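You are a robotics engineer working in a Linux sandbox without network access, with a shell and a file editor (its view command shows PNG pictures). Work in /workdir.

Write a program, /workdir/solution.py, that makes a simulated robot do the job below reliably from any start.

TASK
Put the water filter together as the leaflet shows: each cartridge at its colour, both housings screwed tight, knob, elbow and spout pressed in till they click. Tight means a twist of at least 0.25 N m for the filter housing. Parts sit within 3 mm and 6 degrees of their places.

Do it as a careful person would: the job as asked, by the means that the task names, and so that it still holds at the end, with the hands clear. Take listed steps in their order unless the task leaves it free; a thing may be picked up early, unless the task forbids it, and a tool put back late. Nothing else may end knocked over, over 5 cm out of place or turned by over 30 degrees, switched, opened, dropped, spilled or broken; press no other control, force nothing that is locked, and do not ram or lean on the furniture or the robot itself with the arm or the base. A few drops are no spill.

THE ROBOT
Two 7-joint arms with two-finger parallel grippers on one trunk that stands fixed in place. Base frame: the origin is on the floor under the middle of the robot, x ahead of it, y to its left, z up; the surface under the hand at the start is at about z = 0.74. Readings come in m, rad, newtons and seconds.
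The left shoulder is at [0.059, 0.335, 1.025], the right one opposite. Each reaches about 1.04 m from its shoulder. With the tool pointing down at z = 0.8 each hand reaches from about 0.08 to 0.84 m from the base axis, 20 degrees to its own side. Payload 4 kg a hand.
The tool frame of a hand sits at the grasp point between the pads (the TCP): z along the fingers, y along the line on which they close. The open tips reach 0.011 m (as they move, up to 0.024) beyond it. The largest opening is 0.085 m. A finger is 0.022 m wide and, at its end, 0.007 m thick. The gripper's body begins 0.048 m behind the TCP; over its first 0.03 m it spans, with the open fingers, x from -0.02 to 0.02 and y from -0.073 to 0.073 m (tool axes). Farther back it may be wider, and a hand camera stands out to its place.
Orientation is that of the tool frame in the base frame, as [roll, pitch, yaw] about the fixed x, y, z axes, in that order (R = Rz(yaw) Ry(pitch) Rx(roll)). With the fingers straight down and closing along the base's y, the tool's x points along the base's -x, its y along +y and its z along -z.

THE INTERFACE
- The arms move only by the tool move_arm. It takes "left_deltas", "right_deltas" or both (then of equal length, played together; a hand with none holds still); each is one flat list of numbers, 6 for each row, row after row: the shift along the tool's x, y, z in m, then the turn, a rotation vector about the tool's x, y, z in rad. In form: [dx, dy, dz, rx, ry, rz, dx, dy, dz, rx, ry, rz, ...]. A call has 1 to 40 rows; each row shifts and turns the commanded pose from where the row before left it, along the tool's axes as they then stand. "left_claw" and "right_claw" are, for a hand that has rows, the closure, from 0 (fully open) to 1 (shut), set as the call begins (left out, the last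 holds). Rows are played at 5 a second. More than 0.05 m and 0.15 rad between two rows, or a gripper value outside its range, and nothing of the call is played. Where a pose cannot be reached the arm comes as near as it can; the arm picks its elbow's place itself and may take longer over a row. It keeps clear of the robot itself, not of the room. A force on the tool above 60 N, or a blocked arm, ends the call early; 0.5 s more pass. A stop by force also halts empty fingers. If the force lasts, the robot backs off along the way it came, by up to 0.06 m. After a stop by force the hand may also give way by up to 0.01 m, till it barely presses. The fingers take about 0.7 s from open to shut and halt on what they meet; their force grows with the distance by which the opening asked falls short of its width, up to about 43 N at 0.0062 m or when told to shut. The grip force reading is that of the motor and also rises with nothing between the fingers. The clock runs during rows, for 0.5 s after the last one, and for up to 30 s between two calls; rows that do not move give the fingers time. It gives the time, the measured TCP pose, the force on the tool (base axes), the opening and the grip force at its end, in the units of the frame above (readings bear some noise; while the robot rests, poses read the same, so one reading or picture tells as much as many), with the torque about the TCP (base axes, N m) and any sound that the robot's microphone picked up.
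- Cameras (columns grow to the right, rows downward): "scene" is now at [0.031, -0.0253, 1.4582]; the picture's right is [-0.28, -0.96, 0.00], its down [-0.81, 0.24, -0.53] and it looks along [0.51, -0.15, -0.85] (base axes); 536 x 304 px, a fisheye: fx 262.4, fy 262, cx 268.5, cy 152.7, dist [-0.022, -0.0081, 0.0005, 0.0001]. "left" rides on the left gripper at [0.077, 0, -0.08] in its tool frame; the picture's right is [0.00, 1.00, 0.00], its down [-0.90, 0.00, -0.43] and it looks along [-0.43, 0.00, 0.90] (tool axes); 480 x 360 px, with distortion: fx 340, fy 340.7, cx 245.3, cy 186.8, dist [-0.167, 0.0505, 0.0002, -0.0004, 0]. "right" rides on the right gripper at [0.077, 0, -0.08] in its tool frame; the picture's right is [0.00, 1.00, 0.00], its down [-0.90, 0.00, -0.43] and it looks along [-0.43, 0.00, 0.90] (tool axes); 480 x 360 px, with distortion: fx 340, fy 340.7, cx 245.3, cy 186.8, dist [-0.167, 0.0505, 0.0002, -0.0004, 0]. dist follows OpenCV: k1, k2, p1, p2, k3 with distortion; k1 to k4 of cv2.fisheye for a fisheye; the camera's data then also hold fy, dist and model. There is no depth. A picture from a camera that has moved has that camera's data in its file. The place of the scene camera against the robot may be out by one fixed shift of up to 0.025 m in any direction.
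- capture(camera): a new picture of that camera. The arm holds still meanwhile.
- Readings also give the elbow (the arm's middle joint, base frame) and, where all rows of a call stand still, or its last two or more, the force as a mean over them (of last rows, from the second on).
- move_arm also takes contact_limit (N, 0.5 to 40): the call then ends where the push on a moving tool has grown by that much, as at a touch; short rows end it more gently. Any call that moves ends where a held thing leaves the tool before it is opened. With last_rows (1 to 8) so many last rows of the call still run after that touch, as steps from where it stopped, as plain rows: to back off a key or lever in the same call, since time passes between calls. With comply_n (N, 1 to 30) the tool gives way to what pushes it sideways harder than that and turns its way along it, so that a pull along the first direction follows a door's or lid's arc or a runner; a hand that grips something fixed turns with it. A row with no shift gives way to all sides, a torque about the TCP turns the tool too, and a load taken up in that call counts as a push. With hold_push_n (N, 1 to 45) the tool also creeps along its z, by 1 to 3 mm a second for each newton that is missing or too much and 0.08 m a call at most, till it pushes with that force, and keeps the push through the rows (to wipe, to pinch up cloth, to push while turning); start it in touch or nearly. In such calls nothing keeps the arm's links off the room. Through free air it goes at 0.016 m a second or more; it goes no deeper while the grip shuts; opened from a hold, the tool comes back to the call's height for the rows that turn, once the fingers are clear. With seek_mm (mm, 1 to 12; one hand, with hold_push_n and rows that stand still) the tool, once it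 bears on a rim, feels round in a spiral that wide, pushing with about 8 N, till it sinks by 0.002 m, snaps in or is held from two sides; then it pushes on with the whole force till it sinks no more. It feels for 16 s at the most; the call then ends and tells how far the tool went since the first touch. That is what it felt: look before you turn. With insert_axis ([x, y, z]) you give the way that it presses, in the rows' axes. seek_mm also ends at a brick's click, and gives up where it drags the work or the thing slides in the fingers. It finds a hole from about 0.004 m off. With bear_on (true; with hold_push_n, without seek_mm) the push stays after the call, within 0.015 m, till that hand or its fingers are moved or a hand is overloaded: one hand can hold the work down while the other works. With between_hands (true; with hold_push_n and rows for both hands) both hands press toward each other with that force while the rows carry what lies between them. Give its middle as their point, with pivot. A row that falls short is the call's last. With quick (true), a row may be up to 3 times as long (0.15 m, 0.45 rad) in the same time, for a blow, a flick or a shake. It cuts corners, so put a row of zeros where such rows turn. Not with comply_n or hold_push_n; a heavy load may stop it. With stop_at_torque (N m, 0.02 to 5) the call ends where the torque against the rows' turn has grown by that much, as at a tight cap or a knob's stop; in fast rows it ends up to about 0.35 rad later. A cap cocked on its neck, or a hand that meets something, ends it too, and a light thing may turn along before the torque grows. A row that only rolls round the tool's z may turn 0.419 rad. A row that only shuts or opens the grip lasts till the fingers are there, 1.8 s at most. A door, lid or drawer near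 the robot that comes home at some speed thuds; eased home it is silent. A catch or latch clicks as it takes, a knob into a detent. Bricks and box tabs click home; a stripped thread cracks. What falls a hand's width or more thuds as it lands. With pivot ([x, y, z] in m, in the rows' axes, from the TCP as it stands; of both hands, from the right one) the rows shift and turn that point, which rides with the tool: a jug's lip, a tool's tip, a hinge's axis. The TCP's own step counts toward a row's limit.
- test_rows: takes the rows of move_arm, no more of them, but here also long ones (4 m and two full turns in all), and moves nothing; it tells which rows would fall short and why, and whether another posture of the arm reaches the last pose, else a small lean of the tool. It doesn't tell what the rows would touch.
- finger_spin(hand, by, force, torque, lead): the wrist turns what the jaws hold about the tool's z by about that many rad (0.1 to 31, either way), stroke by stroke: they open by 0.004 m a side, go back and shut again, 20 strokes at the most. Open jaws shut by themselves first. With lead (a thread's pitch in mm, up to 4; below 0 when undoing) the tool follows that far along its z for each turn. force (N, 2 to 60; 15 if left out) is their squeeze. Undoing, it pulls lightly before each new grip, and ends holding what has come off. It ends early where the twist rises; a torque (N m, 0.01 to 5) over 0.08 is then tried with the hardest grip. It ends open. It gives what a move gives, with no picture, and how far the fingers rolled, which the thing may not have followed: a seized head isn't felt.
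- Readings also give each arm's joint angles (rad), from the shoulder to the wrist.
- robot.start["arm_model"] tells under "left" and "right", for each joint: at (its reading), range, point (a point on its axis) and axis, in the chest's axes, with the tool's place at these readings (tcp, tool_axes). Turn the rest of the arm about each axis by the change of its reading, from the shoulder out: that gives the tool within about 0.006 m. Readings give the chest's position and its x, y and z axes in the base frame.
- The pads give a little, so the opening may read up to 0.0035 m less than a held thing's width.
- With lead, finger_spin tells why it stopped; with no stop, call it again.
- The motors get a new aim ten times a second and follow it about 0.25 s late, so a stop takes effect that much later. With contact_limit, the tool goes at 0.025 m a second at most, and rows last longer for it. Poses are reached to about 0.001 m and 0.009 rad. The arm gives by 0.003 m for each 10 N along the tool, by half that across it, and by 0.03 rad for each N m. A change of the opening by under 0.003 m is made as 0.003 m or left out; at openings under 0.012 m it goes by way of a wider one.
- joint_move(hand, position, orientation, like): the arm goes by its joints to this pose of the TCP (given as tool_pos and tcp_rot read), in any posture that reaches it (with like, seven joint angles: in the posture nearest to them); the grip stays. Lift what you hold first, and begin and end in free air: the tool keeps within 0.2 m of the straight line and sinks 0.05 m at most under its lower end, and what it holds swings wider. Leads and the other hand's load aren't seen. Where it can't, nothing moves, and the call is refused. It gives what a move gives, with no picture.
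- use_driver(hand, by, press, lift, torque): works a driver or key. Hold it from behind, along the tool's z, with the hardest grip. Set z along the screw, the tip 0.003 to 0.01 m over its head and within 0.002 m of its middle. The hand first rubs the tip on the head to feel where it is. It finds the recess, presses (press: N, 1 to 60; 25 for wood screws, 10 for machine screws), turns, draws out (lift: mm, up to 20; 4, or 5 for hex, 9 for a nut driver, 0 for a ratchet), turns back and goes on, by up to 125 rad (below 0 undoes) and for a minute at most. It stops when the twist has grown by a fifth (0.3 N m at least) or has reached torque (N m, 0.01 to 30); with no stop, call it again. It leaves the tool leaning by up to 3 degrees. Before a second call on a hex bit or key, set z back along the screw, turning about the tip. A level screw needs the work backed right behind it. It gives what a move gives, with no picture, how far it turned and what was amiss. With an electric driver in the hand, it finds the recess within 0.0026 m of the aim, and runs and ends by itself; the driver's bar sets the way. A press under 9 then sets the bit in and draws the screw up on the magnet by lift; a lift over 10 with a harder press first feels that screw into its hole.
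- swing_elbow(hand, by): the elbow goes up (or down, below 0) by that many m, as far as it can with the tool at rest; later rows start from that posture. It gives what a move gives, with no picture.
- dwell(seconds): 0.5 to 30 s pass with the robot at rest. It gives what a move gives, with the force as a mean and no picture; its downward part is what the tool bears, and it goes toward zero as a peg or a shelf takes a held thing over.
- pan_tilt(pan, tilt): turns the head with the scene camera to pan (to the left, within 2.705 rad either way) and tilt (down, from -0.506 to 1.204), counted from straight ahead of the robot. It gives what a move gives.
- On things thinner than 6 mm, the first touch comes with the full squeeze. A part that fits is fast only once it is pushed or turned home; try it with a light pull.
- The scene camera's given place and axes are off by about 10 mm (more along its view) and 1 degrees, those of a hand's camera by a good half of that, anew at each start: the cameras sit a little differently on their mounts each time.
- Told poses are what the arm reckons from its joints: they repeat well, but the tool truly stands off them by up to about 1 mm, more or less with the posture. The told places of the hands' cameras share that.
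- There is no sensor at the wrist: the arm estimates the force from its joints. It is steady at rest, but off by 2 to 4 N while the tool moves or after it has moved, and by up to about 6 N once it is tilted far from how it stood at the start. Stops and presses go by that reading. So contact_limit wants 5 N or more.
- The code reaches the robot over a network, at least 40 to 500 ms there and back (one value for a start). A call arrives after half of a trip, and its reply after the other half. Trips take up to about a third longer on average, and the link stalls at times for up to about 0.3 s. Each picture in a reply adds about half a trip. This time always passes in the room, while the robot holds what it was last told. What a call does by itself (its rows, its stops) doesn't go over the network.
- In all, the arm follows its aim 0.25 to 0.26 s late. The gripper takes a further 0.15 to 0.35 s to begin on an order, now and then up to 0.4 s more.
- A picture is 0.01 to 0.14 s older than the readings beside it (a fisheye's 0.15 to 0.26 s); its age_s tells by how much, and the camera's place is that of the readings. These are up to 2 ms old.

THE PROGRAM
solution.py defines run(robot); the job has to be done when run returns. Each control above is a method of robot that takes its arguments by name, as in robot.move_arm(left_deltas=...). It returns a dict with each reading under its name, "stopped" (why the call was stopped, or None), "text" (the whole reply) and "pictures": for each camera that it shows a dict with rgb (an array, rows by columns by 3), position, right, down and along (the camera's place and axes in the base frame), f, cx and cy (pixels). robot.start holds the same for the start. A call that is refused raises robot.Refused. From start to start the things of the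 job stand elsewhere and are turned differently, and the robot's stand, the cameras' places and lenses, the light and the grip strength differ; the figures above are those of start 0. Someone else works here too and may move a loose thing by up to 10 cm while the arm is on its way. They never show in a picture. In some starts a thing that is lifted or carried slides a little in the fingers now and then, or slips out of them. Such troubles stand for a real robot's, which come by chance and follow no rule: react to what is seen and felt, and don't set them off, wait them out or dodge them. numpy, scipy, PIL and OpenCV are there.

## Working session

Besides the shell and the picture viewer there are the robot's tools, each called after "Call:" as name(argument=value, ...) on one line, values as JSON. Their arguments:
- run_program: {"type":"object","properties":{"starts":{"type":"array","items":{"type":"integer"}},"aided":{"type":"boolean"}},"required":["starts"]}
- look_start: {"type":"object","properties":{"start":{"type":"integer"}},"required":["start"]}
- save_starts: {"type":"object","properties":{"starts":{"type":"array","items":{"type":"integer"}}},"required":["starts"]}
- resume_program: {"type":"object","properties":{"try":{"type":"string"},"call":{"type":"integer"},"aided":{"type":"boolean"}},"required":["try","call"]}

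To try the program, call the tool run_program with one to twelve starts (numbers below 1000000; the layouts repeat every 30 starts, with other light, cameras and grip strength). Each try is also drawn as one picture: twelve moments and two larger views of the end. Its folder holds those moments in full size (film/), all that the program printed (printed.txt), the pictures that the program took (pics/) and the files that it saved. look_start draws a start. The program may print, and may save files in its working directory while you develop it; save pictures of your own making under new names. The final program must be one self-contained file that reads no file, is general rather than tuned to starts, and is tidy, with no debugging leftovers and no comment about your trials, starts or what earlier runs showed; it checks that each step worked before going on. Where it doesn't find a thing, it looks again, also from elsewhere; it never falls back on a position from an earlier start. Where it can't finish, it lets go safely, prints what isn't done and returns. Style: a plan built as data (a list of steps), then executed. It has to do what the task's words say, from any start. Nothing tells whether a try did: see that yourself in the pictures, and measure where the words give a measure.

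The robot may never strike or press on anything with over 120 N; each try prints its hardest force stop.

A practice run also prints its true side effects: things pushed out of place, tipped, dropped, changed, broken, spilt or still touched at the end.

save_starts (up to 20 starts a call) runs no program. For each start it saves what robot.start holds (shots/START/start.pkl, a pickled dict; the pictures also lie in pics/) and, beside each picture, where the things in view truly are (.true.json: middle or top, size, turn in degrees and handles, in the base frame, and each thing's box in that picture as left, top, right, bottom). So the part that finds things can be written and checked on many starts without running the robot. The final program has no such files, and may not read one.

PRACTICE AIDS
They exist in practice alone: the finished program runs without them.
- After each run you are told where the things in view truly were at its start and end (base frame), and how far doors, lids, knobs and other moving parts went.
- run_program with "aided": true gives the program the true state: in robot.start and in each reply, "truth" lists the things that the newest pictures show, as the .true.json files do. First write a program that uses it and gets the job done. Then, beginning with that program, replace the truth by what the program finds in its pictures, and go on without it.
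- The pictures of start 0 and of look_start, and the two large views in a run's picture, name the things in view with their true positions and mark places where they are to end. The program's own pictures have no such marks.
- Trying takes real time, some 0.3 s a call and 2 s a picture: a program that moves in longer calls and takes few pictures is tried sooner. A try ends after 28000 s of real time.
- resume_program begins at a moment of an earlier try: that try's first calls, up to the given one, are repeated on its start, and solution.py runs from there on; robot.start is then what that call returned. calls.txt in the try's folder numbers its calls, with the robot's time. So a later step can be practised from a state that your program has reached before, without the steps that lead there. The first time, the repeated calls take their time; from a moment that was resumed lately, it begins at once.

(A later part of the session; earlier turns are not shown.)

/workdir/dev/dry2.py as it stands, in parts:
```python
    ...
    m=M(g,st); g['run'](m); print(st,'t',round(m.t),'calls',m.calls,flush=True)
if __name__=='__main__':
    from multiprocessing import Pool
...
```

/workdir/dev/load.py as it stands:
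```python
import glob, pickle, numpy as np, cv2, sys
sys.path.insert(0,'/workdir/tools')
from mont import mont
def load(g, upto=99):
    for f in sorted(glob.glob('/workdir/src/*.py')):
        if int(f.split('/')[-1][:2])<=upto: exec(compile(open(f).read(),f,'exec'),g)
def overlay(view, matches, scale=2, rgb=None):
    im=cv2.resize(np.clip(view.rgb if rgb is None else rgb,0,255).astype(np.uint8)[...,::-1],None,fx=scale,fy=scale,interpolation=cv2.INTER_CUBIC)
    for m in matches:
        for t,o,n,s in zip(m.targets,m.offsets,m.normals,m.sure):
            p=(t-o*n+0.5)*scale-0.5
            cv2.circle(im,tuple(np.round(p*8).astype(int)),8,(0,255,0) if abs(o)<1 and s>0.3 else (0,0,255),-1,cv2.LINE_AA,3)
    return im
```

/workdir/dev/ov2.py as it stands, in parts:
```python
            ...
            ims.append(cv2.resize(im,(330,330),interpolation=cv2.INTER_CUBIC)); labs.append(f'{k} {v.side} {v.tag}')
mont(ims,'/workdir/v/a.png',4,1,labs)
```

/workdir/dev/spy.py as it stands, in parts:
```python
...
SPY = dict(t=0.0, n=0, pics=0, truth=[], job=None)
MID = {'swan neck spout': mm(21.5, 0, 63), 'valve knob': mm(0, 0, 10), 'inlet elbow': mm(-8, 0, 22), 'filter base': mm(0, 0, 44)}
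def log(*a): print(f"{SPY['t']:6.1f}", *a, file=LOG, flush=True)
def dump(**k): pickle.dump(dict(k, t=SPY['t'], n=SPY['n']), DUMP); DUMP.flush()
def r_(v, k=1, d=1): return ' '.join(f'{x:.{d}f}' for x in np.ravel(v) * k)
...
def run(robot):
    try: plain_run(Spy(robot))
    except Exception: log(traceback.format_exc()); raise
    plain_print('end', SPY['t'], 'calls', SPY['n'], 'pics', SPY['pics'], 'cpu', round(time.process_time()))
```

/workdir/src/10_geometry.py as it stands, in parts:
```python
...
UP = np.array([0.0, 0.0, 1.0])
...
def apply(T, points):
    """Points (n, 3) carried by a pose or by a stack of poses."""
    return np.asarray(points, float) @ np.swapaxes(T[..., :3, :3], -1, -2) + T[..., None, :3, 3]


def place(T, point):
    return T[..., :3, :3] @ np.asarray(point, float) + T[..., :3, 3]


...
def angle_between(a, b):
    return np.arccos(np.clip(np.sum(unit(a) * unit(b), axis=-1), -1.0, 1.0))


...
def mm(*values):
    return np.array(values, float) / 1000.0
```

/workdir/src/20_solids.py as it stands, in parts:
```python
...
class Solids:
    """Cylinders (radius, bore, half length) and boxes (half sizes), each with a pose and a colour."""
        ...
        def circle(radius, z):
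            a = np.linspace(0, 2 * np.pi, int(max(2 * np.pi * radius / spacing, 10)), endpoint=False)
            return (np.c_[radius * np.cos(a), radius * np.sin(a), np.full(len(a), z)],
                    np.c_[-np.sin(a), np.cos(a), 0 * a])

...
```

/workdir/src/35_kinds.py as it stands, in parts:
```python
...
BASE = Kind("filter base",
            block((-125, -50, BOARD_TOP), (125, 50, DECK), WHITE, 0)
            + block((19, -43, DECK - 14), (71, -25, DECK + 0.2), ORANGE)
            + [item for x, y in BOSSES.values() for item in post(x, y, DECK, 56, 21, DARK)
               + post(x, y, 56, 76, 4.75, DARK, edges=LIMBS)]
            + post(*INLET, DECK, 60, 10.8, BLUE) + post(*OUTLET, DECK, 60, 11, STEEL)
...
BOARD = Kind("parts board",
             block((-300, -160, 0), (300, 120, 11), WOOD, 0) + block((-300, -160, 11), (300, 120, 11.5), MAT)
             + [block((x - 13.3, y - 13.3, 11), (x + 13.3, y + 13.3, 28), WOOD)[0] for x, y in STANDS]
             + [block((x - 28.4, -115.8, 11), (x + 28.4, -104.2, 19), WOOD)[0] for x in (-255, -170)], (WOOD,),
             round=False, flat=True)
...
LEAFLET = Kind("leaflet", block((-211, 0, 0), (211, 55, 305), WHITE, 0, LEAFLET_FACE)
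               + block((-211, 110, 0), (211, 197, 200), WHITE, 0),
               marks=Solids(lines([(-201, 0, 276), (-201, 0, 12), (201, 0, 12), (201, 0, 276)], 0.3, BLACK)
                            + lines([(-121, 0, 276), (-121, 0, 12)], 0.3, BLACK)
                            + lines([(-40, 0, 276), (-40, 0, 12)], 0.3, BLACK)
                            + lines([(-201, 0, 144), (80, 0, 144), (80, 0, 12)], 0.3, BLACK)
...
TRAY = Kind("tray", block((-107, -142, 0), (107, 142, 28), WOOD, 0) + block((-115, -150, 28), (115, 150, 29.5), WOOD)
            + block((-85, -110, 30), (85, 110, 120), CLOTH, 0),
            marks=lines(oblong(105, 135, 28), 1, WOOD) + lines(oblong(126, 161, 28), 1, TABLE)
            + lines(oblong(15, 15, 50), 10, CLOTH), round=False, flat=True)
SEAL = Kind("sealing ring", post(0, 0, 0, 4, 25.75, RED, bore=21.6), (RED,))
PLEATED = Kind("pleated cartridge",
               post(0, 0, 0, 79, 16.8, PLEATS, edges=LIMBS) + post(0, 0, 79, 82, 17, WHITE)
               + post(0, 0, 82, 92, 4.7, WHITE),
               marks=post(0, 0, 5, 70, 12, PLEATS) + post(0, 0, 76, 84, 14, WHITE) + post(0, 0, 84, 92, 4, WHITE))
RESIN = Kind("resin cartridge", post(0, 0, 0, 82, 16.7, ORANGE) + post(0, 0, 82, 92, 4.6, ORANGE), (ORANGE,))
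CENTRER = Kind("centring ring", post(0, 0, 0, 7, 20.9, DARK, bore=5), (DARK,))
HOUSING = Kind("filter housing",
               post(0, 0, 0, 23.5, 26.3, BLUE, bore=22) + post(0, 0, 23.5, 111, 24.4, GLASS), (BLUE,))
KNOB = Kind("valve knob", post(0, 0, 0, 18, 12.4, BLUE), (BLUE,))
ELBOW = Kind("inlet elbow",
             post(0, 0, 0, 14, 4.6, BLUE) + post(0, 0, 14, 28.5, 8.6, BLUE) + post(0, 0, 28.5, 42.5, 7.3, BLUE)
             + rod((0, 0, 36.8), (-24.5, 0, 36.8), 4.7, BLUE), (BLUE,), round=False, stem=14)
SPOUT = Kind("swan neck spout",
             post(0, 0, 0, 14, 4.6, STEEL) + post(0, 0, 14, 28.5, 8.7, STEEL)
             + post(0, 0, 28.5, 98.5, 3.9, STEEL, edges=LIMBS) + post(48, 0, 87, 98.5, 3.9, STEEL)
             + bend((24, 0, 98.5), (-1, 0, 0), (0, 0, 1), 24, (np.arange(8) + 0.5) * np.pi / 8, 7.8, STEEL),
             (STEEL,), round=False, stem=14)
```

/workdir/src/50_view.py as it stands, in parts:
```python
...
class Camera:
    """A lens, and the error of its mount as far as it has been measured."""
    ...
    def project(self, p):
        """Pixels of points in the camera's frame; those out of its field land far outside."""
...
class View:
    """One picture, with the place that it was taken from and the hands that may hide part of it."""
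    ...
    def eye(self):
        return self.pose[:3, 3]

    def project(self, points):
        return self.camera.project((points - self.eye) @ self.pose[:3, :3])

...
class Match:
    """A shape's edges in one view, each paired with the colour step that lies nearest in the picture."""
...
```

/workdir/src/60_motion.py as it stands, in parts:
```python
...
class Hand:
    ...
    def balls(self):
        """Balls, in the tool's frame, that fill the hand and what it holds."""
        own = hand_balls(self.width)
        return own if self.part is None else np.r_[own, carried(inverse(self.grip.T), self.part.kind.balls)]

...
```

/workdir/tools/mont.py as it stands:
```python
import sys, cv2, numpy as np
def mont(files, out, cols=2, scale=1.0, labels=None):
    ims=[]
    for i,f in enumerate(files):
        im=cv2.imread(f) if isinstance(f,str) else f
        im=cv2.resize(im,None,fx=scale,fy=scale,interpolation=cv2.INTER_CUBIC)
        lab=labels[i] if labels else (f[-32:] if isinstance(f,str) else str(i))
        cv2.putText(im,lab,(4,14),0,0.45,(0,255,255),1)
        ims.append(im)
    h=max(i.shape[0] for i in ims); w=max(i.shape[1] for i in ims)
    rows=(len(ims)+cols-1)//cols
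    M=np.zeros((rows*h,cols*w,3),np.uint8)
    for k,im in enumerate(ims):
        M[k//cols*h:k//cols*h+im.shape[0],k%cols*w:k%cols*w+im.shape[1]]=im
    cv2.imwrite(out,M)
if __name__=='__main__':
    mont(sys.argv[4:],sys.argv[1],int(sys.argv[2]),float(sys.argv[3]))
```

View /workdir/runs/014_start0/film.png

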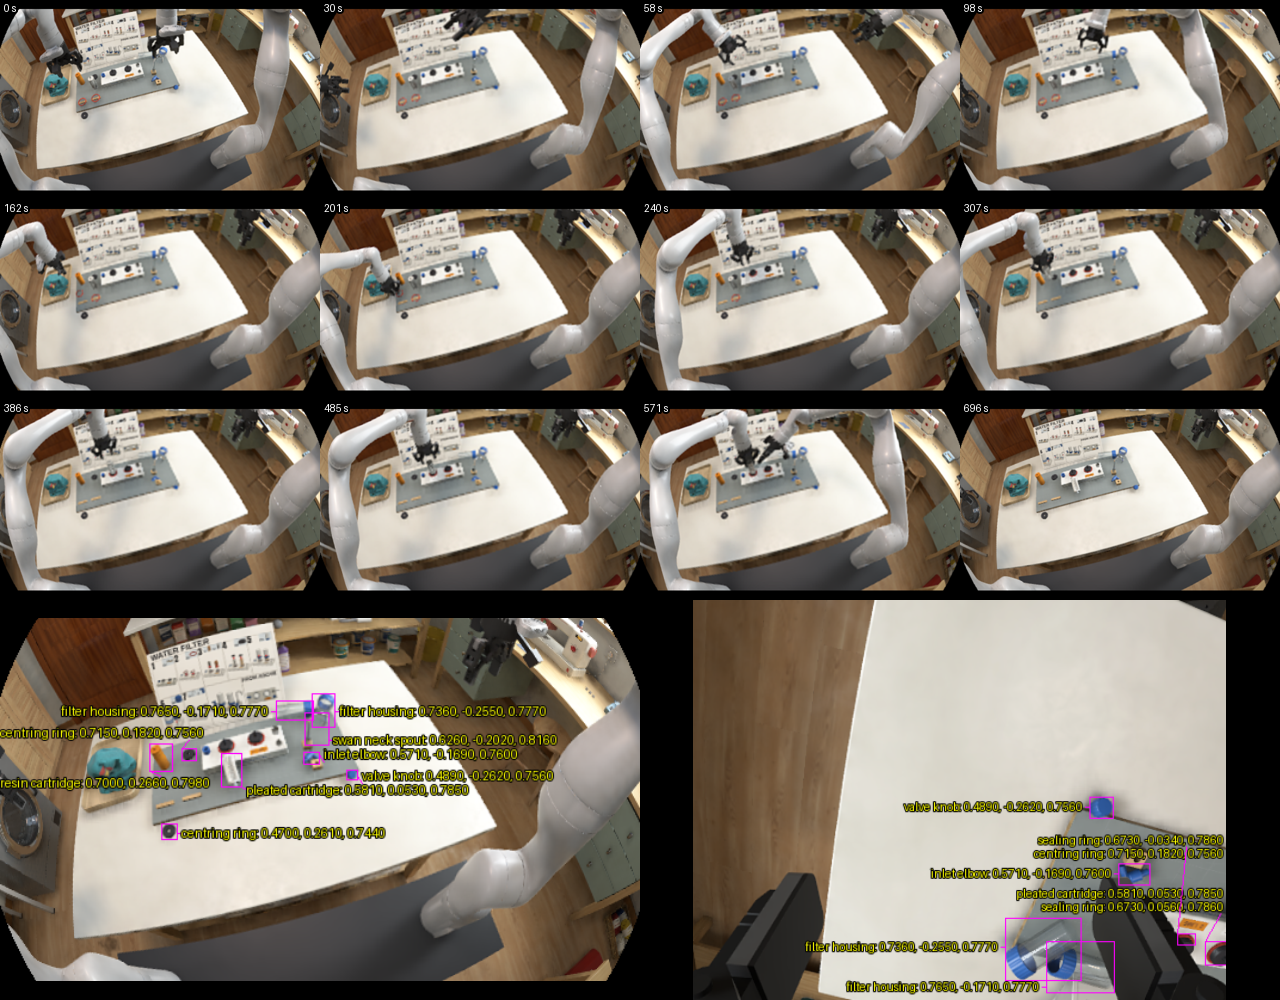

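```bash
cd /workdir; cat > dev/rl.py <<'EOF'
"""Reloads the views and follow calls of a run."""
from load import *
load(globals(),62)
import json, os
KINDS={k.name:k for k in (BASE,BOARD,SEAL,PLEATED,RESIN,CENTRER,HOUSING,KNOB,ELBOW,SPOUT,TRAY,LEAFLET)}
MID = {'swan neck spout': mm(21.5, 0, 63), 'valve knob': mm(0, 0, 10), 'inlet elbow': mm(-8, 0, 22), 'filter base': mm(0, 0, 44)}
class Run:
    def __init__(s,name):
        s.dir=glob.glob(f'/workdir/runs/*{name.split(":")[0]}_start{name.split(":")[1]}')[0]; s.recs=[]
        with open(s.dir+'/dump.pkl','rb') as f:
            while True:
                try: s.recs.append(pickle.load(f))
                except Exception: break
        s.views={r['number']:r for r in s.recs if r['what']=='view'}; s.follows=[r for r in s.recs if r['what']=='follow']
        s.files=[f for f in sorted(glob.glob(s.dir+'/pics/*.png')) if not os.path.basename(f).startswith('000')]
        s.scene=next((r for r in s.recs if r['what']=='scene'),None); s.cams={}
    def view(s,n,told=None,cor=None):
        r=s.views[n]; f=s.files[n-1]; assert r['side'] in f; j=json.load(open(f[:-4]+'.json')); j['rgb']=cv2.imread(f)[...,::-1]
        cam=s.cams.setdefault(r['side'],Camera(j)); cam.correction=cor if cor is not None else s.scene['cor'][r['side']] if s.scene else np.eye(4)
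        v=View(cam,j,r['tool'],r['hands']); v.number=n; v.side=r['side']; v.raw=j['rgb']; v.truth=r['truth']
        if told is not None: v.told=told
        return v
    def of(s,f): return [s.view(*v) for v in f['views']]
    def kind(s,f):
        k=KINDS[f['kind']]
        if k is BASE: k=copy(k); k.shape=Solids(f['shape'])
        return k
def err(kind,P,views):
    ts=[t for v in views[-2:] for t in v.truth or [] if t['name']==kind.name]
    if not ts: return None
    c=place(P,MID.get(kind.name,kind.middle)); t=min(ts[::-1],key=lambda t:round(np.linalg.norm(t['centre']-c),2))
    return np.r_[(c-t['centre'])*1000,np.degrees(angle_between(P[:3,2],UP))-t['tilt']]
def crop(v,kind,T,others,size=400,marks=True,reach=3,pad=.012):
    px=v.project(apply(T,kind.balls[:,:3])); px=np.clip(px,0,np.array(v.camera.shape[::-1])); c=(px.min(0)+px.max(0))/2
    h=np.ptp(px,axis=0).max()/2+(pad+kind.balls[:,3].max())*340/np.linalg.norm(place(T,kind.middle)-v.eye); k=size/2/h
    M=np.array([[k,0,size/2-k*c[0]],[0,k,size/2-k*c[1]]]); im=cv2.warpAffine(np.ascontiguousarray(v.raw[...,::-1]),M,(size,size),flags=cv2.INTER_CUBIC)
    if marks:
        m=Match(v,kind.shape,T,others,reach)
        for t,o,n,s in zip(m.targets,m.offsets,m.normals,m.sure):
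            p=(t-o*n-c)*k+size/2; cv2.circle(im,tuple(np.round(p*8).astype(int)),10,(0,255,0) if abs(o)<1.2 and s>0.3 else (0,0,255),-1,cv2.LINE_AA,3)
    cv2.putText(im,str(v.number),(4,16),0,.5,(0,255,255),1)
    return im
def grid(ims,cols,name='/workdir/v/a.png'):
    ims=ims+[0*ims[0]]*(-len(ims)%cols); cv2.imwrite(name,np.vstack([np.hstack(ims[i:i+cols]) for i in range(0,len(ims),cols)]))
if __name__=='__main__':
    # rl.py run:start word view [word view ...]   (word 'raw' shows whole picture)
    R=Run(sys.argv[1]); ims=[]; a=sys.argv[2:]; marks=not os.environ.get('NOMARK')
    for w,n in zip(a[::2],a[1::2]):
        if w=='raw': im=np.zeros((400,400,3),np.uint8); im[:300]=cv2.resize(R.view(int(n)).raw[...,::-1],(400,300)); cv2.putText(im,n,(4,320),0,.5,(0,255,255),1); ims.append(im); continue
        f=max([f for f in R.follows if w in f['kind'] and f['views'][-1][0]==int(n)],key=lambda f:f['share'])
        ims+=[crop(v,R.kind(f),f['out'],f['others'],marks=marks) for v in R.of(f)[-2:]]
    grid(ims,4 if len(ims)>3 else len(ims))
EOF
cd dev; python3 rl.py 014:0 pleated 43 pleated 45 pleated 47 pleated 51
```

```text
(no output)
```

View /workdir/v/a.png

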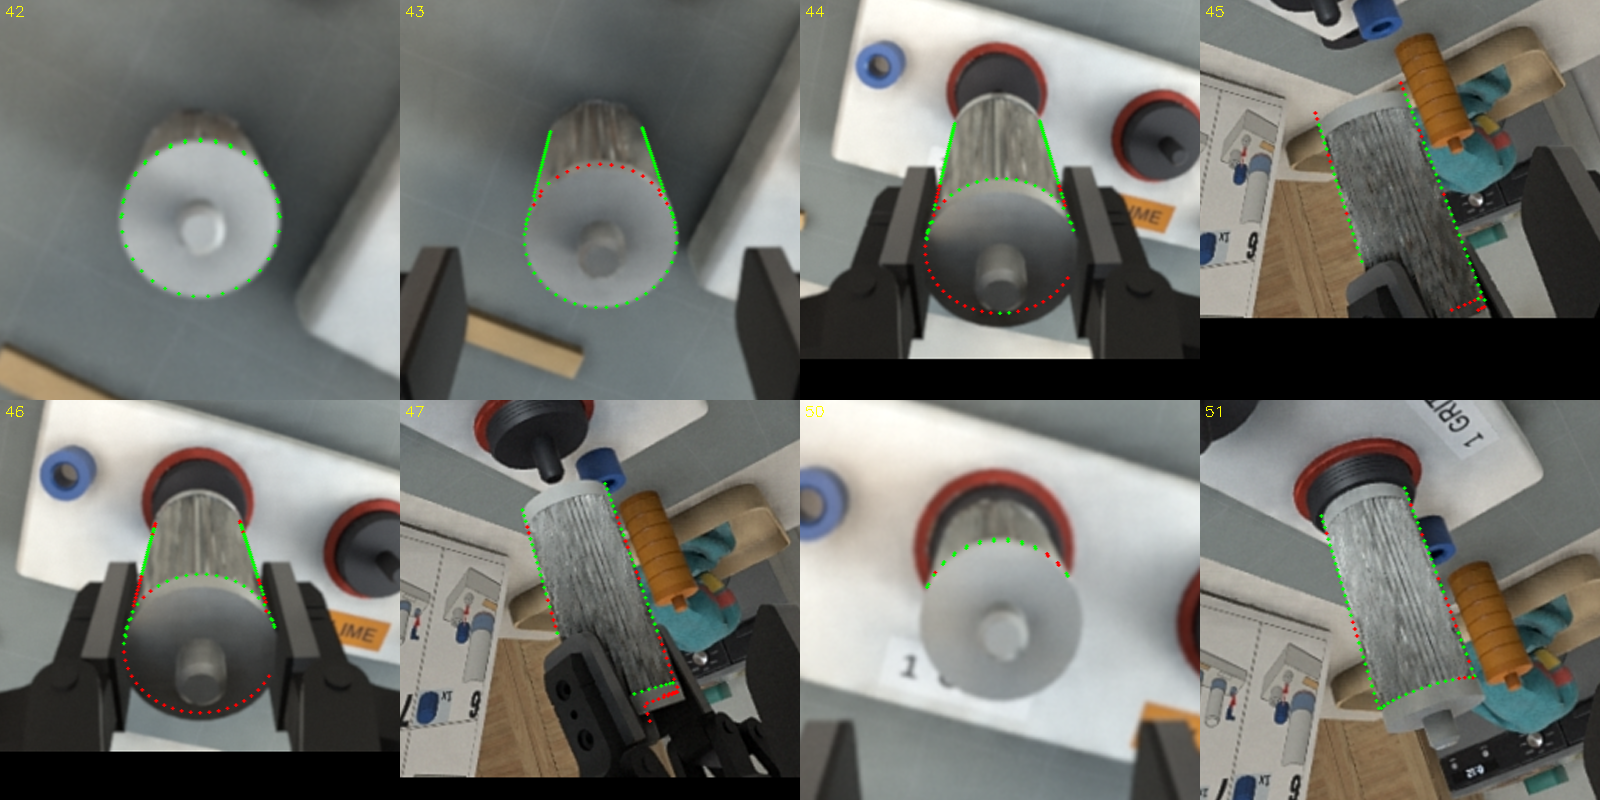

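```bash
cd /workdir; cat > dev/lg.sh <<'EOF'
#!/bin/sh
# lg.sh run:start from to [pattern]
d=$(ls -d /workdir/runs/*${1%%:*}_start${1##*:})
awk -v a=${2:-0} -v b=${3:-99999} '$1>=a && $1<=b' $d/log.txt | grep -v " pic " | grep -E "${4:-.}" | grep -v "${NOT:-follow filter base}" | sed -e 's/ cpu [0-9.]*$//' -e 's/contact_limit=/c/' -e 's/move_ //' -e 's/ | M [^|]*|/ |/' -e 's/  */ /g' -e 's/[a-z_]*\/\([a-z_]*\/[a-z_]*\/[a-z_]*\)/\1/' | cut -c1-${W:-170}
EOF
chmod +x dev/lg.sh; dev/lg.sh 014:9 140 300 | head -60
```

```text
 143.6 # 50 aim_camera/travel/swing L joint | p 33.9 -7.5 139.8 | F 0.9 -2.4 -0.1 | w 85.2 
 143.6 follow sealing ring line_up/measure_grip/track [19, 20] share 0.75 n 209 moved 0.5 0.5 1.5 5.2deg ERR 1.0 -0.4 -0.3 tilt 1.3/1 true 626 -55 841
 147.8 # 53 line_up/feel/play R 8 c8.00 | p -61.8 27.6 86.2 | F 0.4 -0.2 0.6 | w 6.8 
 147.8 follow sealing ring line_up/measure_grip/track [21, 22] share 0.58 n 167 moved -0.9 -0.6 1.1 1.4deg ERR -0.2 -0.7 -0.1 tilt 1.6/1 true 626 -56 805
 150.3 # 56 line_up/feel/play R 1 c8.00 | p -60.4 27.9 86.2 | F 0.1 -0.4 0.5 | w 6.8 
 150.3 follow sealing ring line_up/measure_grip/track [23, 24] share 0.81 n 211 moved -2.3 -1.5 -0.7 5.7deg ERR -2.2 -2.6 -0.2 tilt 1.7/2 true 625 -57 804
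 152.9 # 59 line_up/feel/play R 1 c8.00 | p -58.2 25.5 86.0 | F -0.5 -1.3 0.0 | w 6.8 
 152.9 follow sealing ring line_up/measure_grip/track [25, 26] share 0.51 n 145 moved 3.8 3.4 -0.3 5.8deg ERR 1.4 1.6 -0.8 tilt 5.7/0 true 627 -55 804
 155.5 # 62 line_up/feel/play R 1 c8.00 | p -60.9 27.9 88.0 | F -0.3 0.0 -0.4 | w 6.8 
 155.5 follow sealing ring line_up/measure_grip/track [27, 28] share 0.54 n 154 moved -0.4 -1.0 -0.8 7.1deg ERR 1.5 -0.4 -1.3 tilt 6.8/6 true 624 -59 804
 158.2 # 65 line_up/feel/play R 1 c8.00 | p -62.3 28.8 87.1 | F -0.3 -0.3 0.1 | w 6.8 
 159.2 # 66 lower/feel/play R 2 c8.00 | p -61.6 26.9 82.3 | F -2.9 -0.1 4.4 | w 6.8 
 160.8 # 67 insert/let_go/jaws R 1 right_claw=0.87 | p -61.5 26.9 82.6 | F -0.9 0.0 0.1 | w 12.0 
 162.0 # 68 let_go/slide/play R 3 | p -62.3 27.6 154.8 | F -0.4 -1.5 -1.3 | w 12.0 
 162.0 follow sealing ring inspect/track [29, 30] share 0.97 n 198 moved -1.5 -0.4 -6.3 17.6deg ERR -1.4 -2.6 -0.7 tilt 17.6/16 true 626 -55 793
 162.0 follow sealing ring inspect/track [29, 30] share 0.98 n 200 moved -0.4 0.2 7.1 17.6deg ERR -1.4 -2.6 -0.7 tilt 17.7/16 true 626 -55 793
 167.7 # 71 park/travel/swing L joint | p 492.8 239.9 389.5 | F -0.9 -1.2 -0.5 | w 85.2 
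 169.1 # 72 slip_down/reach_over/jaws R 1 right_claw=0.47 | p -61.8 27.3 155.1 | F 0.4 -0.6 -0.2 | w 44.8 
 170.1 # 73 reach_over/travel/swing R joint | p -44.6 11.9 129.3 | F 0.7 -0.1 0.6 | w 44.8 
 173.9 # 75 slip_down/feel/play R 13 c12.00 | p -45.1 11.6 72.2 | F -1.6 -1.4 4.8 | w 45.6 
 174.9 # 76 leave/slide/play R 2 | p -48.0 15.5 127.5 | F 1.1 -1.1 -0.5 | w 44.8 
 180.2 # 77 aim_camera/travel/swing L joint | p 35.8 15.5 121.7 | F -0.9 -0.4 0.2 | w 85.2 
 180.2 follow sealing ring inspect/track [32, 33] share 0.89 n 204 moved -1.1 -0.7 0.2 3.9deg ERR -0.5 -2.3 -0.5 tilt 16.0/15 true 624 -56 793
 180.2 follow sealing ring inspect/track [32, 33] share 0.90 n 207 moved -0.2 0.3 7.2 16.1deg ERR -0.5 -2.3 -0.5 tilt 16.0/15 true 624 -56 793
 180.2 ==== sealing ring round the white boss: the sealing ring is not home (cpu 48)
 185.6 # 80 park/travel/swing L joint | p 491.0 244.3 389.7 | F 0.4 -2.9 -0.9 | w 85.2 
 186.4 # 81 slip_down/reach_over/jaws R 1 right_claw=0.47 | p -43.8 10.8 127.2 | F 0.5 -2.0 -1.0 | w 44.8 
 188.1 # 82 reach_over/travel/swing R joint | p -44.9 12.2 130.2 | F -0.3 0.0 -1.0 | w 44.8 
 192.4 # 84 slip_down/feel/play R 14 c12.00 | p -45.1 11.2 78.2 | F -1.4 -1.2 0.2 | w 45.2 STOP stopped in row 14 (right hand): the force on the tool changed by as mu 
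 193.5 # 85 leave/slide/play R 2 | p -47.6 16.1 131.1 | F 0.0 -0.7 -0.1 | w 44.8 
 196.8 # 86 aim_camera/travel/swing L joint | p 35.0 16.2 121.5 | F -1.4 -2.8 1.0 | w 85.2 
 196.8 follow sealing ring inspect/track [35, 36] share 0.70 n 145 moved -0.4 3.3 1.2 7.9deg ERR 0.1 2.0 0.7 tilt 17.4/16 true 623 -57 793
 196.8 follow sealing ring inspect/track [35, 36] share 0.73 n 148 moved 0.2 3.8 8.7 17.3deg ERR 0.1 2.0 0.8 tilt 17.3/16 true 623 -57 793
 196.8 ==== sealing ring round the white boss: the sealing ring is not home (cpu 51)
 213.8 # 89 park/travel/swing L joint | p 490.2 246.5 389.3 | F -2.1 -2.0 0.5 | w 85.2 
 215.3 # 90 fetch/take/jaws R 1 right_claw=0.75 | p -44.3 12.3 130.3 | F 0.1 -0.4 -0.1 | w 22.0 
 217.2 # 91 take/travel/swing R joint | p -181.0 -89.8 144.3 | F 0.6 -1.3 0.1 | w 22.0 
 217.2 follow sealing ring close_in/locate/track [37] share 0.85 n 111 moved 2.7 0.9 -0.7 1.1deg ERR 2.4 -0.2 -1.3 tilt 0.9/0 true 749 -180 761
 220.9 # 93 close_in/feel/play R 14 c8.00 | p -166.7 -95.7 79.8 | F -0.3 0.2 0.9 | w 22.0 
 220.9 follow sealing ring close_in/locate/track [37, 38] share 0.88 n 267 moved -0.1 -0.2 0.4 0.2deg ERR 2.3 -0.4 -0.8 tilt 1.0/0 true 749 -180 761
 223.6 # 95 close_in/feel/play R 8 c8.00 | p -162.6 -96.7 45.3 | F 0.1 -0.2 -0.1 | w 22.0 
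 224.8 # 96 take/close_in/shut R 1 right_claw=1.00 | p -162.5 -97.1 46.3 | F -0.1 -0.8 2.1 | w 4.0 
 226.2 # 97 take/slide/play R 4 | p -162.4 -96.1 134.6 | F -1.1 -1.0 -1.0 | w 4.0 
 228.2 # 98 insert/travel/swing R joint | p -54.1 33.4 124.1 | F 0.2 -1.4 -0.6 | w 4.0 
 232.0 # 99 aim_camera/travel/swing L joint | p 35.0 -6.4 139.4 | F -1.2 -1.2 1.6 | w 85.2 
 232.0 follow sealing ring line_up/measure_grip/track [39, 40] share 0.49 n 123 moved 1.9 0.1 0.5 18.3deg ERR 0.1 3.8 -5.6 tilt 17.4/18 true 624 -63 845
 232.0 follow sealing ring line_up/measure_grip/track [39, 40] share 0.57 n 125 moved 0.9 -4.9 6.1 22.8deg ERR -0.9 -1.2 -0.1 tilt 16.7/18 true 624 -63 845
 236.2 # 102 line_up/feel/play R 7 c8.00 | p -53.6 25.9 93.0 | F 0.3 -0.8 -0.1 | w 3.6 
 236.2 follow sealing ring line_up/measure_grip/track [41, 42] share 0.74 n 180 moved 0.5 -6.3 5.2 2.0deg ERR -1.0 -1.7 0.3 tilt 1.7/1 true 624 -63 808
 238.9 # 105 line_up/feel/play R 2 c8.00 | p -48.7 27.0 88.5 | F 1.5 -1.9 0.8 | w 3.6 
 238.9 follow sealing ring line_up/measure_grip/track [43, 44] share 0.71 n 157 moved 0.2 0.8 -1.1 4.9deg ERR -1.2 -1.2 -0.4 tilt 2.2/1 true 624 -57 804
 241.4 # 108 line_up/feel/play R 1 c8.00 | p -50.3 27.7 87.2 | F 0.3 -0.9 0.4 | w 3.6 
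 241.4 follow sealing ring line_up/measure_grip/track [45, 46] share 0.80 n 167 moved -0.1 -0.4 1.0 1.7deg ERR -1.5 -1.4 1.0 tilt 2.0/2 true 624 -58 803
 244.0 # 111 line_up/feel/play R 1 c8.00 | p -49.8 27.8 87.8 | F 0.8 -0.2 0.6 | w 3.6 
 244.0 follow sealing ring line_up/measure_grip/track [47, 48] share 0.77 n 162 moved 0.4 0.2 -0.9 2.5deg ERR -0.5 -0.8 0.3 tilt 0.8/1 true 624 -58 804
 246.6 # 114 line_up/feel/play R 1 c8.00 | p -49.9 28.4 88.0 | F -0.9 -1.4 1.3 | w 3.6 
 247.6 # 115 lower/feel/play R 2 c8.00 | p -49.4 28.1 84.7 | F -0.6 -1.6 7.2 | w 3.6 
 249.2 # 116 insert/let_go/jaws R 1 right_claw=0.87 | p -50.1 29.5 85.9 | F -3.1 -2.3 3.5 | w 11.6 
 250.4 # 117 let_go/slide/play R 3 | p -65.8 7.2 150.3 | F -0.6 -0.6 0.4 | w 12.0 
 251.2 # 118 let_go/slide/play R 1 | p -67.0 7.3 155.9 | F 0.4 -0.3 0.0 | w 12.0 
```

```bash
cd /workdir; dev/lg.sh 014:5 170 330 "lower|let_go|slip_down|inspect|====|follow filter base insp"| head -40; echo; dev/lg.sh 014:3 100 175 | head -30;  dev/lg.sh 014:3 290 490 "====|find|follow|shut|let_go" | head -40
```

```text
 175.1 follow sealing ring inspect/track [26, 27] share 0.99 n 214 moved -1.4 0.1 -1.2 7.1deg ERR -0.3 0.6 0.2 tilt 13.9/13 true 619 -111 792
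 175.1 follow sealing ring inspect/track [26, 27] share 0.99 n 212 moved -0.0 -0.2 6.0 14.2deg ERR -0.3 0.6 0.2 tilt 14.0/13 true 619 -111 792
 175.1 ==== sealing ring round the white boss: the sealing ring is not home (cpu 43)
 185.1 # 75 slip_down/reach_over/jaws R 1 right_claw=0.47 | p -44.1 11.9 130.3 | F -0.3 1.5 -0.6 | w 44.8 
 185.9 # 76 reach_over/travel/swing R joint | p -45.4 11.7 130.3 | F -0.2 1.3 0.1 | w 44.8 
 190.0 # 78 slip_down/feel/play R 14 c12.00 | p -44.0 13.5 79.4 | F 0.4 0.6 0.7 | w 44.8 STOP stopped in row 14 (right hand): the force on the tool changed by as mu 
 190.9 # 79 leave/slide/play R 2 | p -45.7 11.0 132.0 | F 0.2 -0.3 -0.5 | w 44.8 
 199.2 follow sealing ring inspect/track [29, 30] share 0.95 n 195 moved -0.7 0.5 -6.0 13.3deg ERR -0.1 0.1 0.2 tilt 0.7/0 true 618 -110 786
 199.2 follow sealing ring inspect/track [29, 30] share 0.95 n 175 moved -0.5 0.2 -0.0 8.3deg ERR -0.1 0.1 0.0 tilt 1.1/0 true 618 -110 786
 199.2 ==== done: sealing ring round the white boss (cpu 46)
 248.8 # 109 lower/feel/play R 2 c8.00 | p 39.9 31.9 83.0 | F 1.3 1.0 0.7 | w 6.5 STOP stopped in row 2 (right hand): the force on the tool changed by as muc 
 250.2 # 110 insert/let_go/jaws R 1 right_claw=0.87 | p 39.4 33.8 83.2 | F -3.0 -1.0 2.7 | w 11.6 
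 252.1 # 111 let_go/slide/play R 3 | p 39.3 31.0 157.8 | F 0.8 2.0 0.1 | w 12.0 
 252.1 follow sealing ring inspect/track [41, 42] share 0.99 n 164 moved -0.4 -0.8 -14.1 5.0deg ERR -0.9 -0.3 -0.7 tilt 1.5/0 true 622 -20 786
 252.1 follow sealing ring inspect/track [41, 42] share 0.98 n 173 moved -0.3 0.1 0.1 1.5deg ERR -0.9 -0.3 -0.7 tilt 1.5/0 true 622 -20 786
 252.1 ==== done: sealing ring round the orange boss (cpu 57)
 292.1 # 134 lower/feel/play R 6 c8.00 | p -44.5 10.9 133.9 | F -1.0 -0.5 4.2 | w 34.0 
 293.7 # 135 insert/let_go/jaws R 1 right_claw=0.49 | p -44.4 11.0 133.9 | F 0.0 0.1 -0.4 | w 43.1 
 294.8 # 136 let_go/slide/play R 3 | p -41.9 10.3 206.1 | F 0.9 0.4 -1.4 | w 43.1 
 294.8 follow pleated cartridge inspect/track [51, 52] share 0.80 n 108 moved -0.7 0.3 -3.4 0.1deg ERR -0.3 0.3 -2.9 tilt 0.2/0 true 618 -110 844
 294.8 follow pleated cartridge inspect/track [51, 52] share 0.66 n 92 moved -0.2 1.0 2.3 2.0deg ERR -0.3 1.2 2.8 tilt 1.9/0 true 618 -110 844
 294.8 ==== pleated cartridge on the white boss: the pleated cartridge is not home (cpu 68)

 103.0 # 40 park/travel/swing R joint | p -419.6 240.1 390.2 | F -0.2 1.5 -2.5 | w 85.1 
 103.0 find resin cartridge 16 rating 0.68 ERR -0.3 1.0 -0.1 tilt 60.6/61 true 680 -397 781
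 103.0 find filter housing 16 rating 0.38 ERR -0.4 0.3 -0.0 tilt 0.1/0 true 574 115 808
 103.0 find filter housing 16 rating 0.38 ERR -0.5 -0.1 -0.7 tilt 0.1/0 true 574 200 808
 103.0 find sealing ring 16 rating 0.73 ERR -0.1 0.5 0.4 tilt 0.1/0 true 749 -230 761
 103.0 find sealing ring 16 rating 0.73 ERR -0.1 0.5 0.3 tilt 0.1/0 true 749 -315 761
 103.0 find valve knob 16 rating 0.76 ERR -0.4 0.7 -0.1 tilt 0.0/0 true 763 221 762
 103.0 find inlet elbow 16 rating 0.53 ERR 1.0 0.9 1.1 tilt 92.5/91 yaw -1.1 true 791 160 755
 103.0 find swan neck spout 16 rating 0.60 ERR -0.3 0.4 -1.7 tilt 3.6/4 yaw 0.4 true 674 150 817
 103.0 find pleated cartridge 16 rating 0.64 ERR -0.1 0.5 -0.2 tilt 0.1/0 true 640 -257 798
 103.0 find centring ring 16 rating 0.74 ERR -0.1 0.1 -0.3 tilt 0.1/0 true 867 -191 744
 103.0 find centring ring 16 rating 0.68 ERR 0.0 0.4 -0.4 tilt 0.0/0 true 533 -264 756
 134.5 # 41 fetch/take/jaws R 1 right_claw=0.75 | p -420.9 239.8 390.1 | F -0.5 0.5 -2.0 | w 20.9 
 137.7 # 42 take/travel/swing R joint | p -256.3 -87.4 144.7 | F -0.5 -0.6 -1.3 | w 20.9 
 137.7 follow sealing ring close_in/locate/track [17] share 0.94 n 142 moved 0.4 -0.1 0.4 0.4deg ERR 0.3 0.4 0.6 tilt 0.5/0 true 749 -315 761
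 141.2 # 44 close_in/feel/play R 13 c8.00 | p -256.3 -89.0 79.5 | F -0.3 -1.0 0.6 | w 20.9 
 141.2 follow sealing ring close_in/locate/track [17, 18] share 0.93 n 298 moved -0.2 0.1 0.0 3.3deg ERR 0.2 0.5 0.6 tilt 0.9/0 true 749 -315 761
 143.9 # 46 close_in/feel/play R 8 c8.00 | p -256.6 -87.7 44.4 | F -0.8 -0.8 -0.4 | w 20.9 
 145.1 # 47 take/close_in/shut R 1 right_claw=1.00 | p -256.7 -87.8 44.7 | F -0.6 -0.9 -0.5 | w 0.0 
 145.1 ==== sealing ring round the white boss: the right hand closed to 0 mm, not to 6 mm (cpu 35)
 146.3 # 48 recover/jaws R 1 right_claw=0.75 | p -256.7 -87.8 44.7 | F -0.6 -0.9 -0.6 | w 22.0 
 148.1 # 49 recover/play R 6 | p -256.2 -87.7 144.9 | F 0.3 -1.1 -1.7 | w 22.0 
 150.0 # 50 fetch/take/jaws R 1 right_claw=0.75 | p -256.5 -87.8 144.8 | F 0.3 -1.2 -1.2 | w 22.0 
 151.1 # 51 take/travel/swing R joint | p -255.6 -88.5 145.5 | F -0.4 -0.3 -1.9 | w 22.0 
 151.1 follow sealing ring close_in/locate/track [19] share 0.92 n 134 moved -0.1 2.5 -0.4 0.6deg ERR 0.1 1.0 0.2 tilt 0.5/0 true 749 -313 761
 154.9 # 53 close_in/feel/play R 14 c8.00 | p -253.9 -87.4 79.3 | F -0.9 0.4 -0.3 | w 22.0 
 154.9 follow sealing ring close_in/locate/track [19, 20] share 0.93 n 295 moved 0.3 0.1 0.2 2.1deg ERR 0.4 1.1 0.4 tilt 0.7/0 true 749 -313 761
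 157.6 # 55 close_in/feel/play R 8 c8.00 | p -252.8 -88.8 43.9 | F -2.3 -0.6 0.4 | w 22.0 
 159.0 # 56 take/close_in/shut R 1 right_claw=1.00 | p -253.0 -88.8 44.1 | F -2.4 -0.4 0.5 | w 6.8 
 160.2 # 57 take/slide/play R 3 | p -253.2 -88.4 134.1 | F -1.2 -1.2 -2.4 | w 6.8 
 307.9 find resin cartridge 3 rating 0.61 ERR -0.7 1.0 -0.2 tilt 59.3/59 true 680 -397 781
 307.9 ==== resin cartridge on the orange boss: there is no way to grip the resin cartridge (cpu 90)
 330.0 find resin cartridge 3 rating 0.66 ERR -0.6 1.2 -0.3 tilt 59.3/59 true 680 -397 781
 330.0 ==== resin cartridge on the orange boss: there is no way to grip the resin cartridge (cpu 99)
 356.4 find resin cartridge 3 rating 0.61 ERR -0.4 1.3 0.4 tilt 58.7/59 true 680 -397 781
 371.3 follow resin cartridge close_in/locate/track [58] share 0.99 n 113 moved -0.2 -0.7 -0.9 1.9deg ERR -0.7 0.6 -0.5 tilt 58.4/59 true 680 -397 781
 375.0 follow resin cartridge close_in/locate/track [58, 59] share 1.00 n 285 moved -0.0 0.4 0.3 0.8deg ERR -0.7 1.0 -0.2 tilt 59.2/59 true 680 -397 781
 379.3 # 157 take/close_in/shut R 1 right_claw=1.00 | p -326.1 -43.3 54.2 | F -0.1 -0.9 -1.8 | w 34.0 
 399.6 follow resin cartridge close_in/measure_grip/track [60, 61] share 0.76 n 134 moved -0.2 1.9 1.1 5.3deg ERR -0.8 0.7 -0.7 tilt 13.1/13 true 636 139 947
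 403.3 follow resin cartridge close_in/measure_grip/track [62, 63] share 0.82 n 161 moved 0.1 -0.2 0.0 0.4deg ERR -0.7 0.5 -0.7 tilt 12.8/13 true 636 139 947
 407.2 # 171 hand_over/close_in/shut L 1 left_claw=1.00 | p 197.4 9.3 236.7 | F 1.2 -0.4 -0.4 | w 33.7 
 408.4 # 172 hand_over/let_go/jaws R 1 right_claw=0.49 | p 182.0 -2.5 203.4 | F -1.4 -1.0 -1.1 | w 43.6 
 409.6 # 173 let_go/slide/play R 3 | p 113.7 -20.5 228.3 | F 1.2 -1.5 -1.5 | w 43.6 
 417.4 ==== resin cartridge on the orange boss: no free way for the right hand (cpu 122)
 429.2 ==== resin cartridge on the orange boss: no free way for the right hand (cpu 133)
 440.6 ==== resin cartridge on the orange boss: no free way for the right hand (cpu 143)
 451.9 ==== resin cartridge on the orange boss: no free way for the right hand (cpu 153)
 462.9 ==== resin cartridge on the orange boss: no free way for the right hand (cpu 163)
 481.6 # 182 set_down/let_go/jaws L 1 left_claw=0.49 | p 155.8 -74.8 87.7 | F 1.3 0.0 -0.1 | w 43.2 
 482.8 # 183 let_go/slide/play L 3 | p 168.9 -72.0 161.2 | F 0.8 -0.8 -0.7 | w 43.2 
 482.8 follow resin cartridge withdraw/set_down/track [64] share 1.00 n 71 moved 0.1 -0.6 2.0 0.7deg ERR -0.5 -0.1 2.6 tilt 0.6/0 true 715 93 798
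 486.3 ==== not done: resin cartridge on the orange boss (cpu 164)
 486.3 ==== not done: centring ring on the pleated cartridge (cpu 164)
 486.3 ==== not done: centring ring on the resin cartridge (cpu 164)
 486.3 ==== not done: housing screwed over the pleated cartridge (cpu 164)
 486.3 ==== not done: housing screwed over the resin cartridge (cpu 164)
 486.3 ==== not done: knob clicked onto the valve (cpu 164)
 486.3 ==== not done: elbow clicked into the blue port (cpu 164)
 486.3 ==== not done: spout clicked into the chrome port (cpu 164)
```

```bash
cd /workdir; NOT=xxx dev/lg.sh 014:5 135 176 | head -40; NOT=xxx dev/lg.sh 014:9 140 197 "filter base" | cut -c1-20,58-; cd dev; python3 rl.py 014:9 sealing 22 sealing 24 sealing 26 sealing 30 sealing 33 sealing 36
```

```text
 137.5 # 48 aim_camera/travel/swing L joint | p 34.3 -7.9 139.5 | F -0.4 0.7 -1.5 | w 85.1 
 137.5 follow filter base line_up/look_at_base/track_base [19, 20] share 0.92 n 425 moved 0.3 -1.0 0.7 0.0deg ERR -0.5 -0.9 0.3 tilt 0.0/0 yaw -0.0 true 639 -60 784
 137.5 follow sealing ring line_up/measure_grip/track [19, 20] share 0.81 n 204 moved 0.2 -2.1 2.3 7.7deg ERR -0.7 -1.3 0.1 tilt 0.6/1 true 626 -105 842
 141.5 # 51 line_up/feel/play R 8 c8.00 | p -59.2 27.3 85.3 | F 2.1 1.6 0.3 | w 6.5 
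 141.5 follow filter base line_up/look_at_base/track_base [21, 22] share 0.91 n 317 moved 0.2 0.0 -0.1 0.0deg ERR -0.3 -0.9 0.2 tilt 0.0/0 yaw -0.1 true 639 -60 784
 141.5 follow sealing ring line_up/measure_grip/track [21, 22] share 0.81 n 215 moved -0.1 -0.1 -0.3 8.0deg ERR -0.3 -0.7 0.2 tilt 1.1/1 true 627 -105 804
 144.1 # 54 lower/feel/play R 2 c8.00 | p -59.1 26.3 82.1 | F 0.6 1.8 5.6 | w 6.5 
 145.7 # 55 insert/let_go/jaws R 1 right_claw=0.87 | p -61.2 28.2 82.2 | F -3.0 -2.2 2.3 | w 11.2 
 147.0 # 56 let_go/slide/play R 3 | p -58.0 24.7 154.3 | F 0.7 0.0 -1.9 | w 12.0 
 147.8 # 57 let_go/slide/play R 1 | p -60.6 26.6 157.2 | F 0.8 2.2 0.1 | w 12.0 
 147.8 follow filter base inspect/look_at_base/track_base [23, 24] share 0.87 n 384 moved -5.5 -4.3 0.0 1.8deg ERR -0.8 -1.2 0.3 tilt 0.0/0 yaw 0.1 true 634 -64 784
 147.8 follow sealing ring inspect/track [23, 24] share 0.99 n 274 moved -7.2 -4.9 -7.1 17.2deg ERR 0.1 -0.5 0.5 tilt 17.2/17 true 620 -110 793
 147.8 follow sealing ring inspect/track [23, 24] share 0.99 n 272 moved 0.4 -0.7 7.2 17.3deg ERR 0.1 -0.5 0.4 tilt 17.3/17 true 620 -110 793
 153.1 # 60 park/travel/swing L joint | p 537.6 250.5 390.2 | F -0.2 -1.4 0.4 | w 85.1 
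 154.4 # 61 slip_down/reach_over/jaws R 1 right_claw=0.47 | p -56.8 19.5 156.8 | F 0.9 1.6 0.2 | w 44.8 
 158.8 # 62 reach_over/travel/swing R joint | p -45.2 12.8 130.6 | F 0.8 0.5 0.3 | w 44.8 
 158.8 follow filter base slip_down/reach_over/track_base [25] share 0.88 n 141 moved -0.2 0.7 -0.7 0.0deg ERR -1.0 -0.5 -0.4 tilt 0.0/0 yaw 0.1 true 634 -64 784
 162.6 # 64 slip_down/feel/play R 14 c12.00 | p -42.5 11.6 71.8 | F 1.3 2.5 5.5 | w 46.0 
 163.6 # 65 leave/slide/play R 2 | p -48.1 12.4 127.9 | F 0.4 1.5 -1.2 | w 44.8 
 164.3 # 66 leave/slide/play R 1 | p -45.1 12.8 131.1 | F 0.2 0.9 -1.8 | w 44.8 
 168.8 # 67 travel/swing/swing L joint | p 604.9 86.8 322.7 | F -0.7 2.0 1.9 | w 85.1 
 172.3 # 68 travel/swing/swing L joint | p 281.0 -70.1 264.8 | F 0.5 0.4 2.1 | w 85.1 
 173.9 # 69 aim_camera/travel/swing L joint | p 68.6 38.7 126.0 | F 1.2 2.1 1.9 | w 85.1 
 175.1 # 70 aim_camera/travel/swing L joint | p 9.2 74.0 122.0 | F 1.2 1.1 1.4 | w 85.1 
 175.1 follow filter base inspect/look_at_base/track_base [26, 27] share 0.85 n 313 moved -0.8 -1.1 0.6 0.0deg ERR 0.2 0.4 0.2 tilt 0.0/0 yaw 0.1 true 632 -66 784
 175.1 follow sealing ring inspect/track [26, 27] share 0.99 n 214 moved -1.4 0.1 -1.2 7.1deg ERR -0.3 0.6 0.2 tilt 13.9/13 true 619 -111 792
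 175.1 follow sealing ring inspect/track [26, 27] share 0.99 n 212 moved -0.0 -0.2 6.0 14.2deg ERR -0.3 0.6 0.2 tilt 14.0/13 true 619 -111 792
 175.1 ==== sealing ring round the white boss: the sealing ring is not home (cpu 43)
 143.6 follow filter [19, 20] share 0.53 n 250 moved 0.9 0.1 1.0 1.3deg ERR 0.5 -1.1 0.2 tilt 0.0/0 yaw -1.3 true 639 -10 784
 147.8 follow filter [21, 22] share 0.54 n 207 moved -2.0 -1.9 -0.4 1.1deg ERR -1.5 -3.0 -0.2 tilt 0.0/0 yaw -0.3 true 639 -10 784
 150.3 follow filter [23, 24] share 0.58 n 210 moved -0.2 0.3 -0.1 0.0deg ERR -1.7 -2.7 -0.4 tilt 0.1/0 yaw -0.3 true 639 -10 784
 152.9 follow filter [25, 26] share 0.56 n 214 moved 0.1 -0.1 -0.0 0.1deg ERR -1.6 -2.8 -0.4 tilt 0.1/0 yaw -0.3 true 639 -10 784
 155.5 follow filter [27, 28] share 0.61 n 208 moved -0.2 -0.0 -0.1 0.0deg ERR -1.7 -2.9 -0.5 tilt 0.1/0 yaw -0.3 true 639 -10 784
 162.0 follow filter [29, 30] share 0.54 n 234 moved -0.0 -0.0 -0.2 0.0deg ERR -1.8 -2.9 -0.7 tilt 0.1/0 yaw -0.3 true 639 -10 784
 170.1 follow filter [31] share 0.83 n 175 moved 3.3 3.4 -0.1 0.2deg ERR 1.5 0.5 -0.8 tilt 0.1/0 yaw -0.1 true 639 -10 784
 180.2 follow filter [32, 33] share 0.53 n 231 moved -4.1 -4.2 0.2 0.8deg ERR -0.6 -2.7 -0.6 tilt 0.1/0 yaw 0.1 true 637 -11 784
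 188.1 follow filter [34] share 0.91 n 144 moved 3.0 3.0 -0.3 0.2deg ERR 2.3 0.3 -1.0 tilt 0.1/0 yaw 0.3 true 637 -11 784
 196.8 follow filter [35, 36] share 0.56 n 229 moved -3.5 -3.4 0.2 0.5deg ERR -1.1 -3.1 -0.8 tilt 0.1/0 yaw -0.2 true 637 -11 784
```

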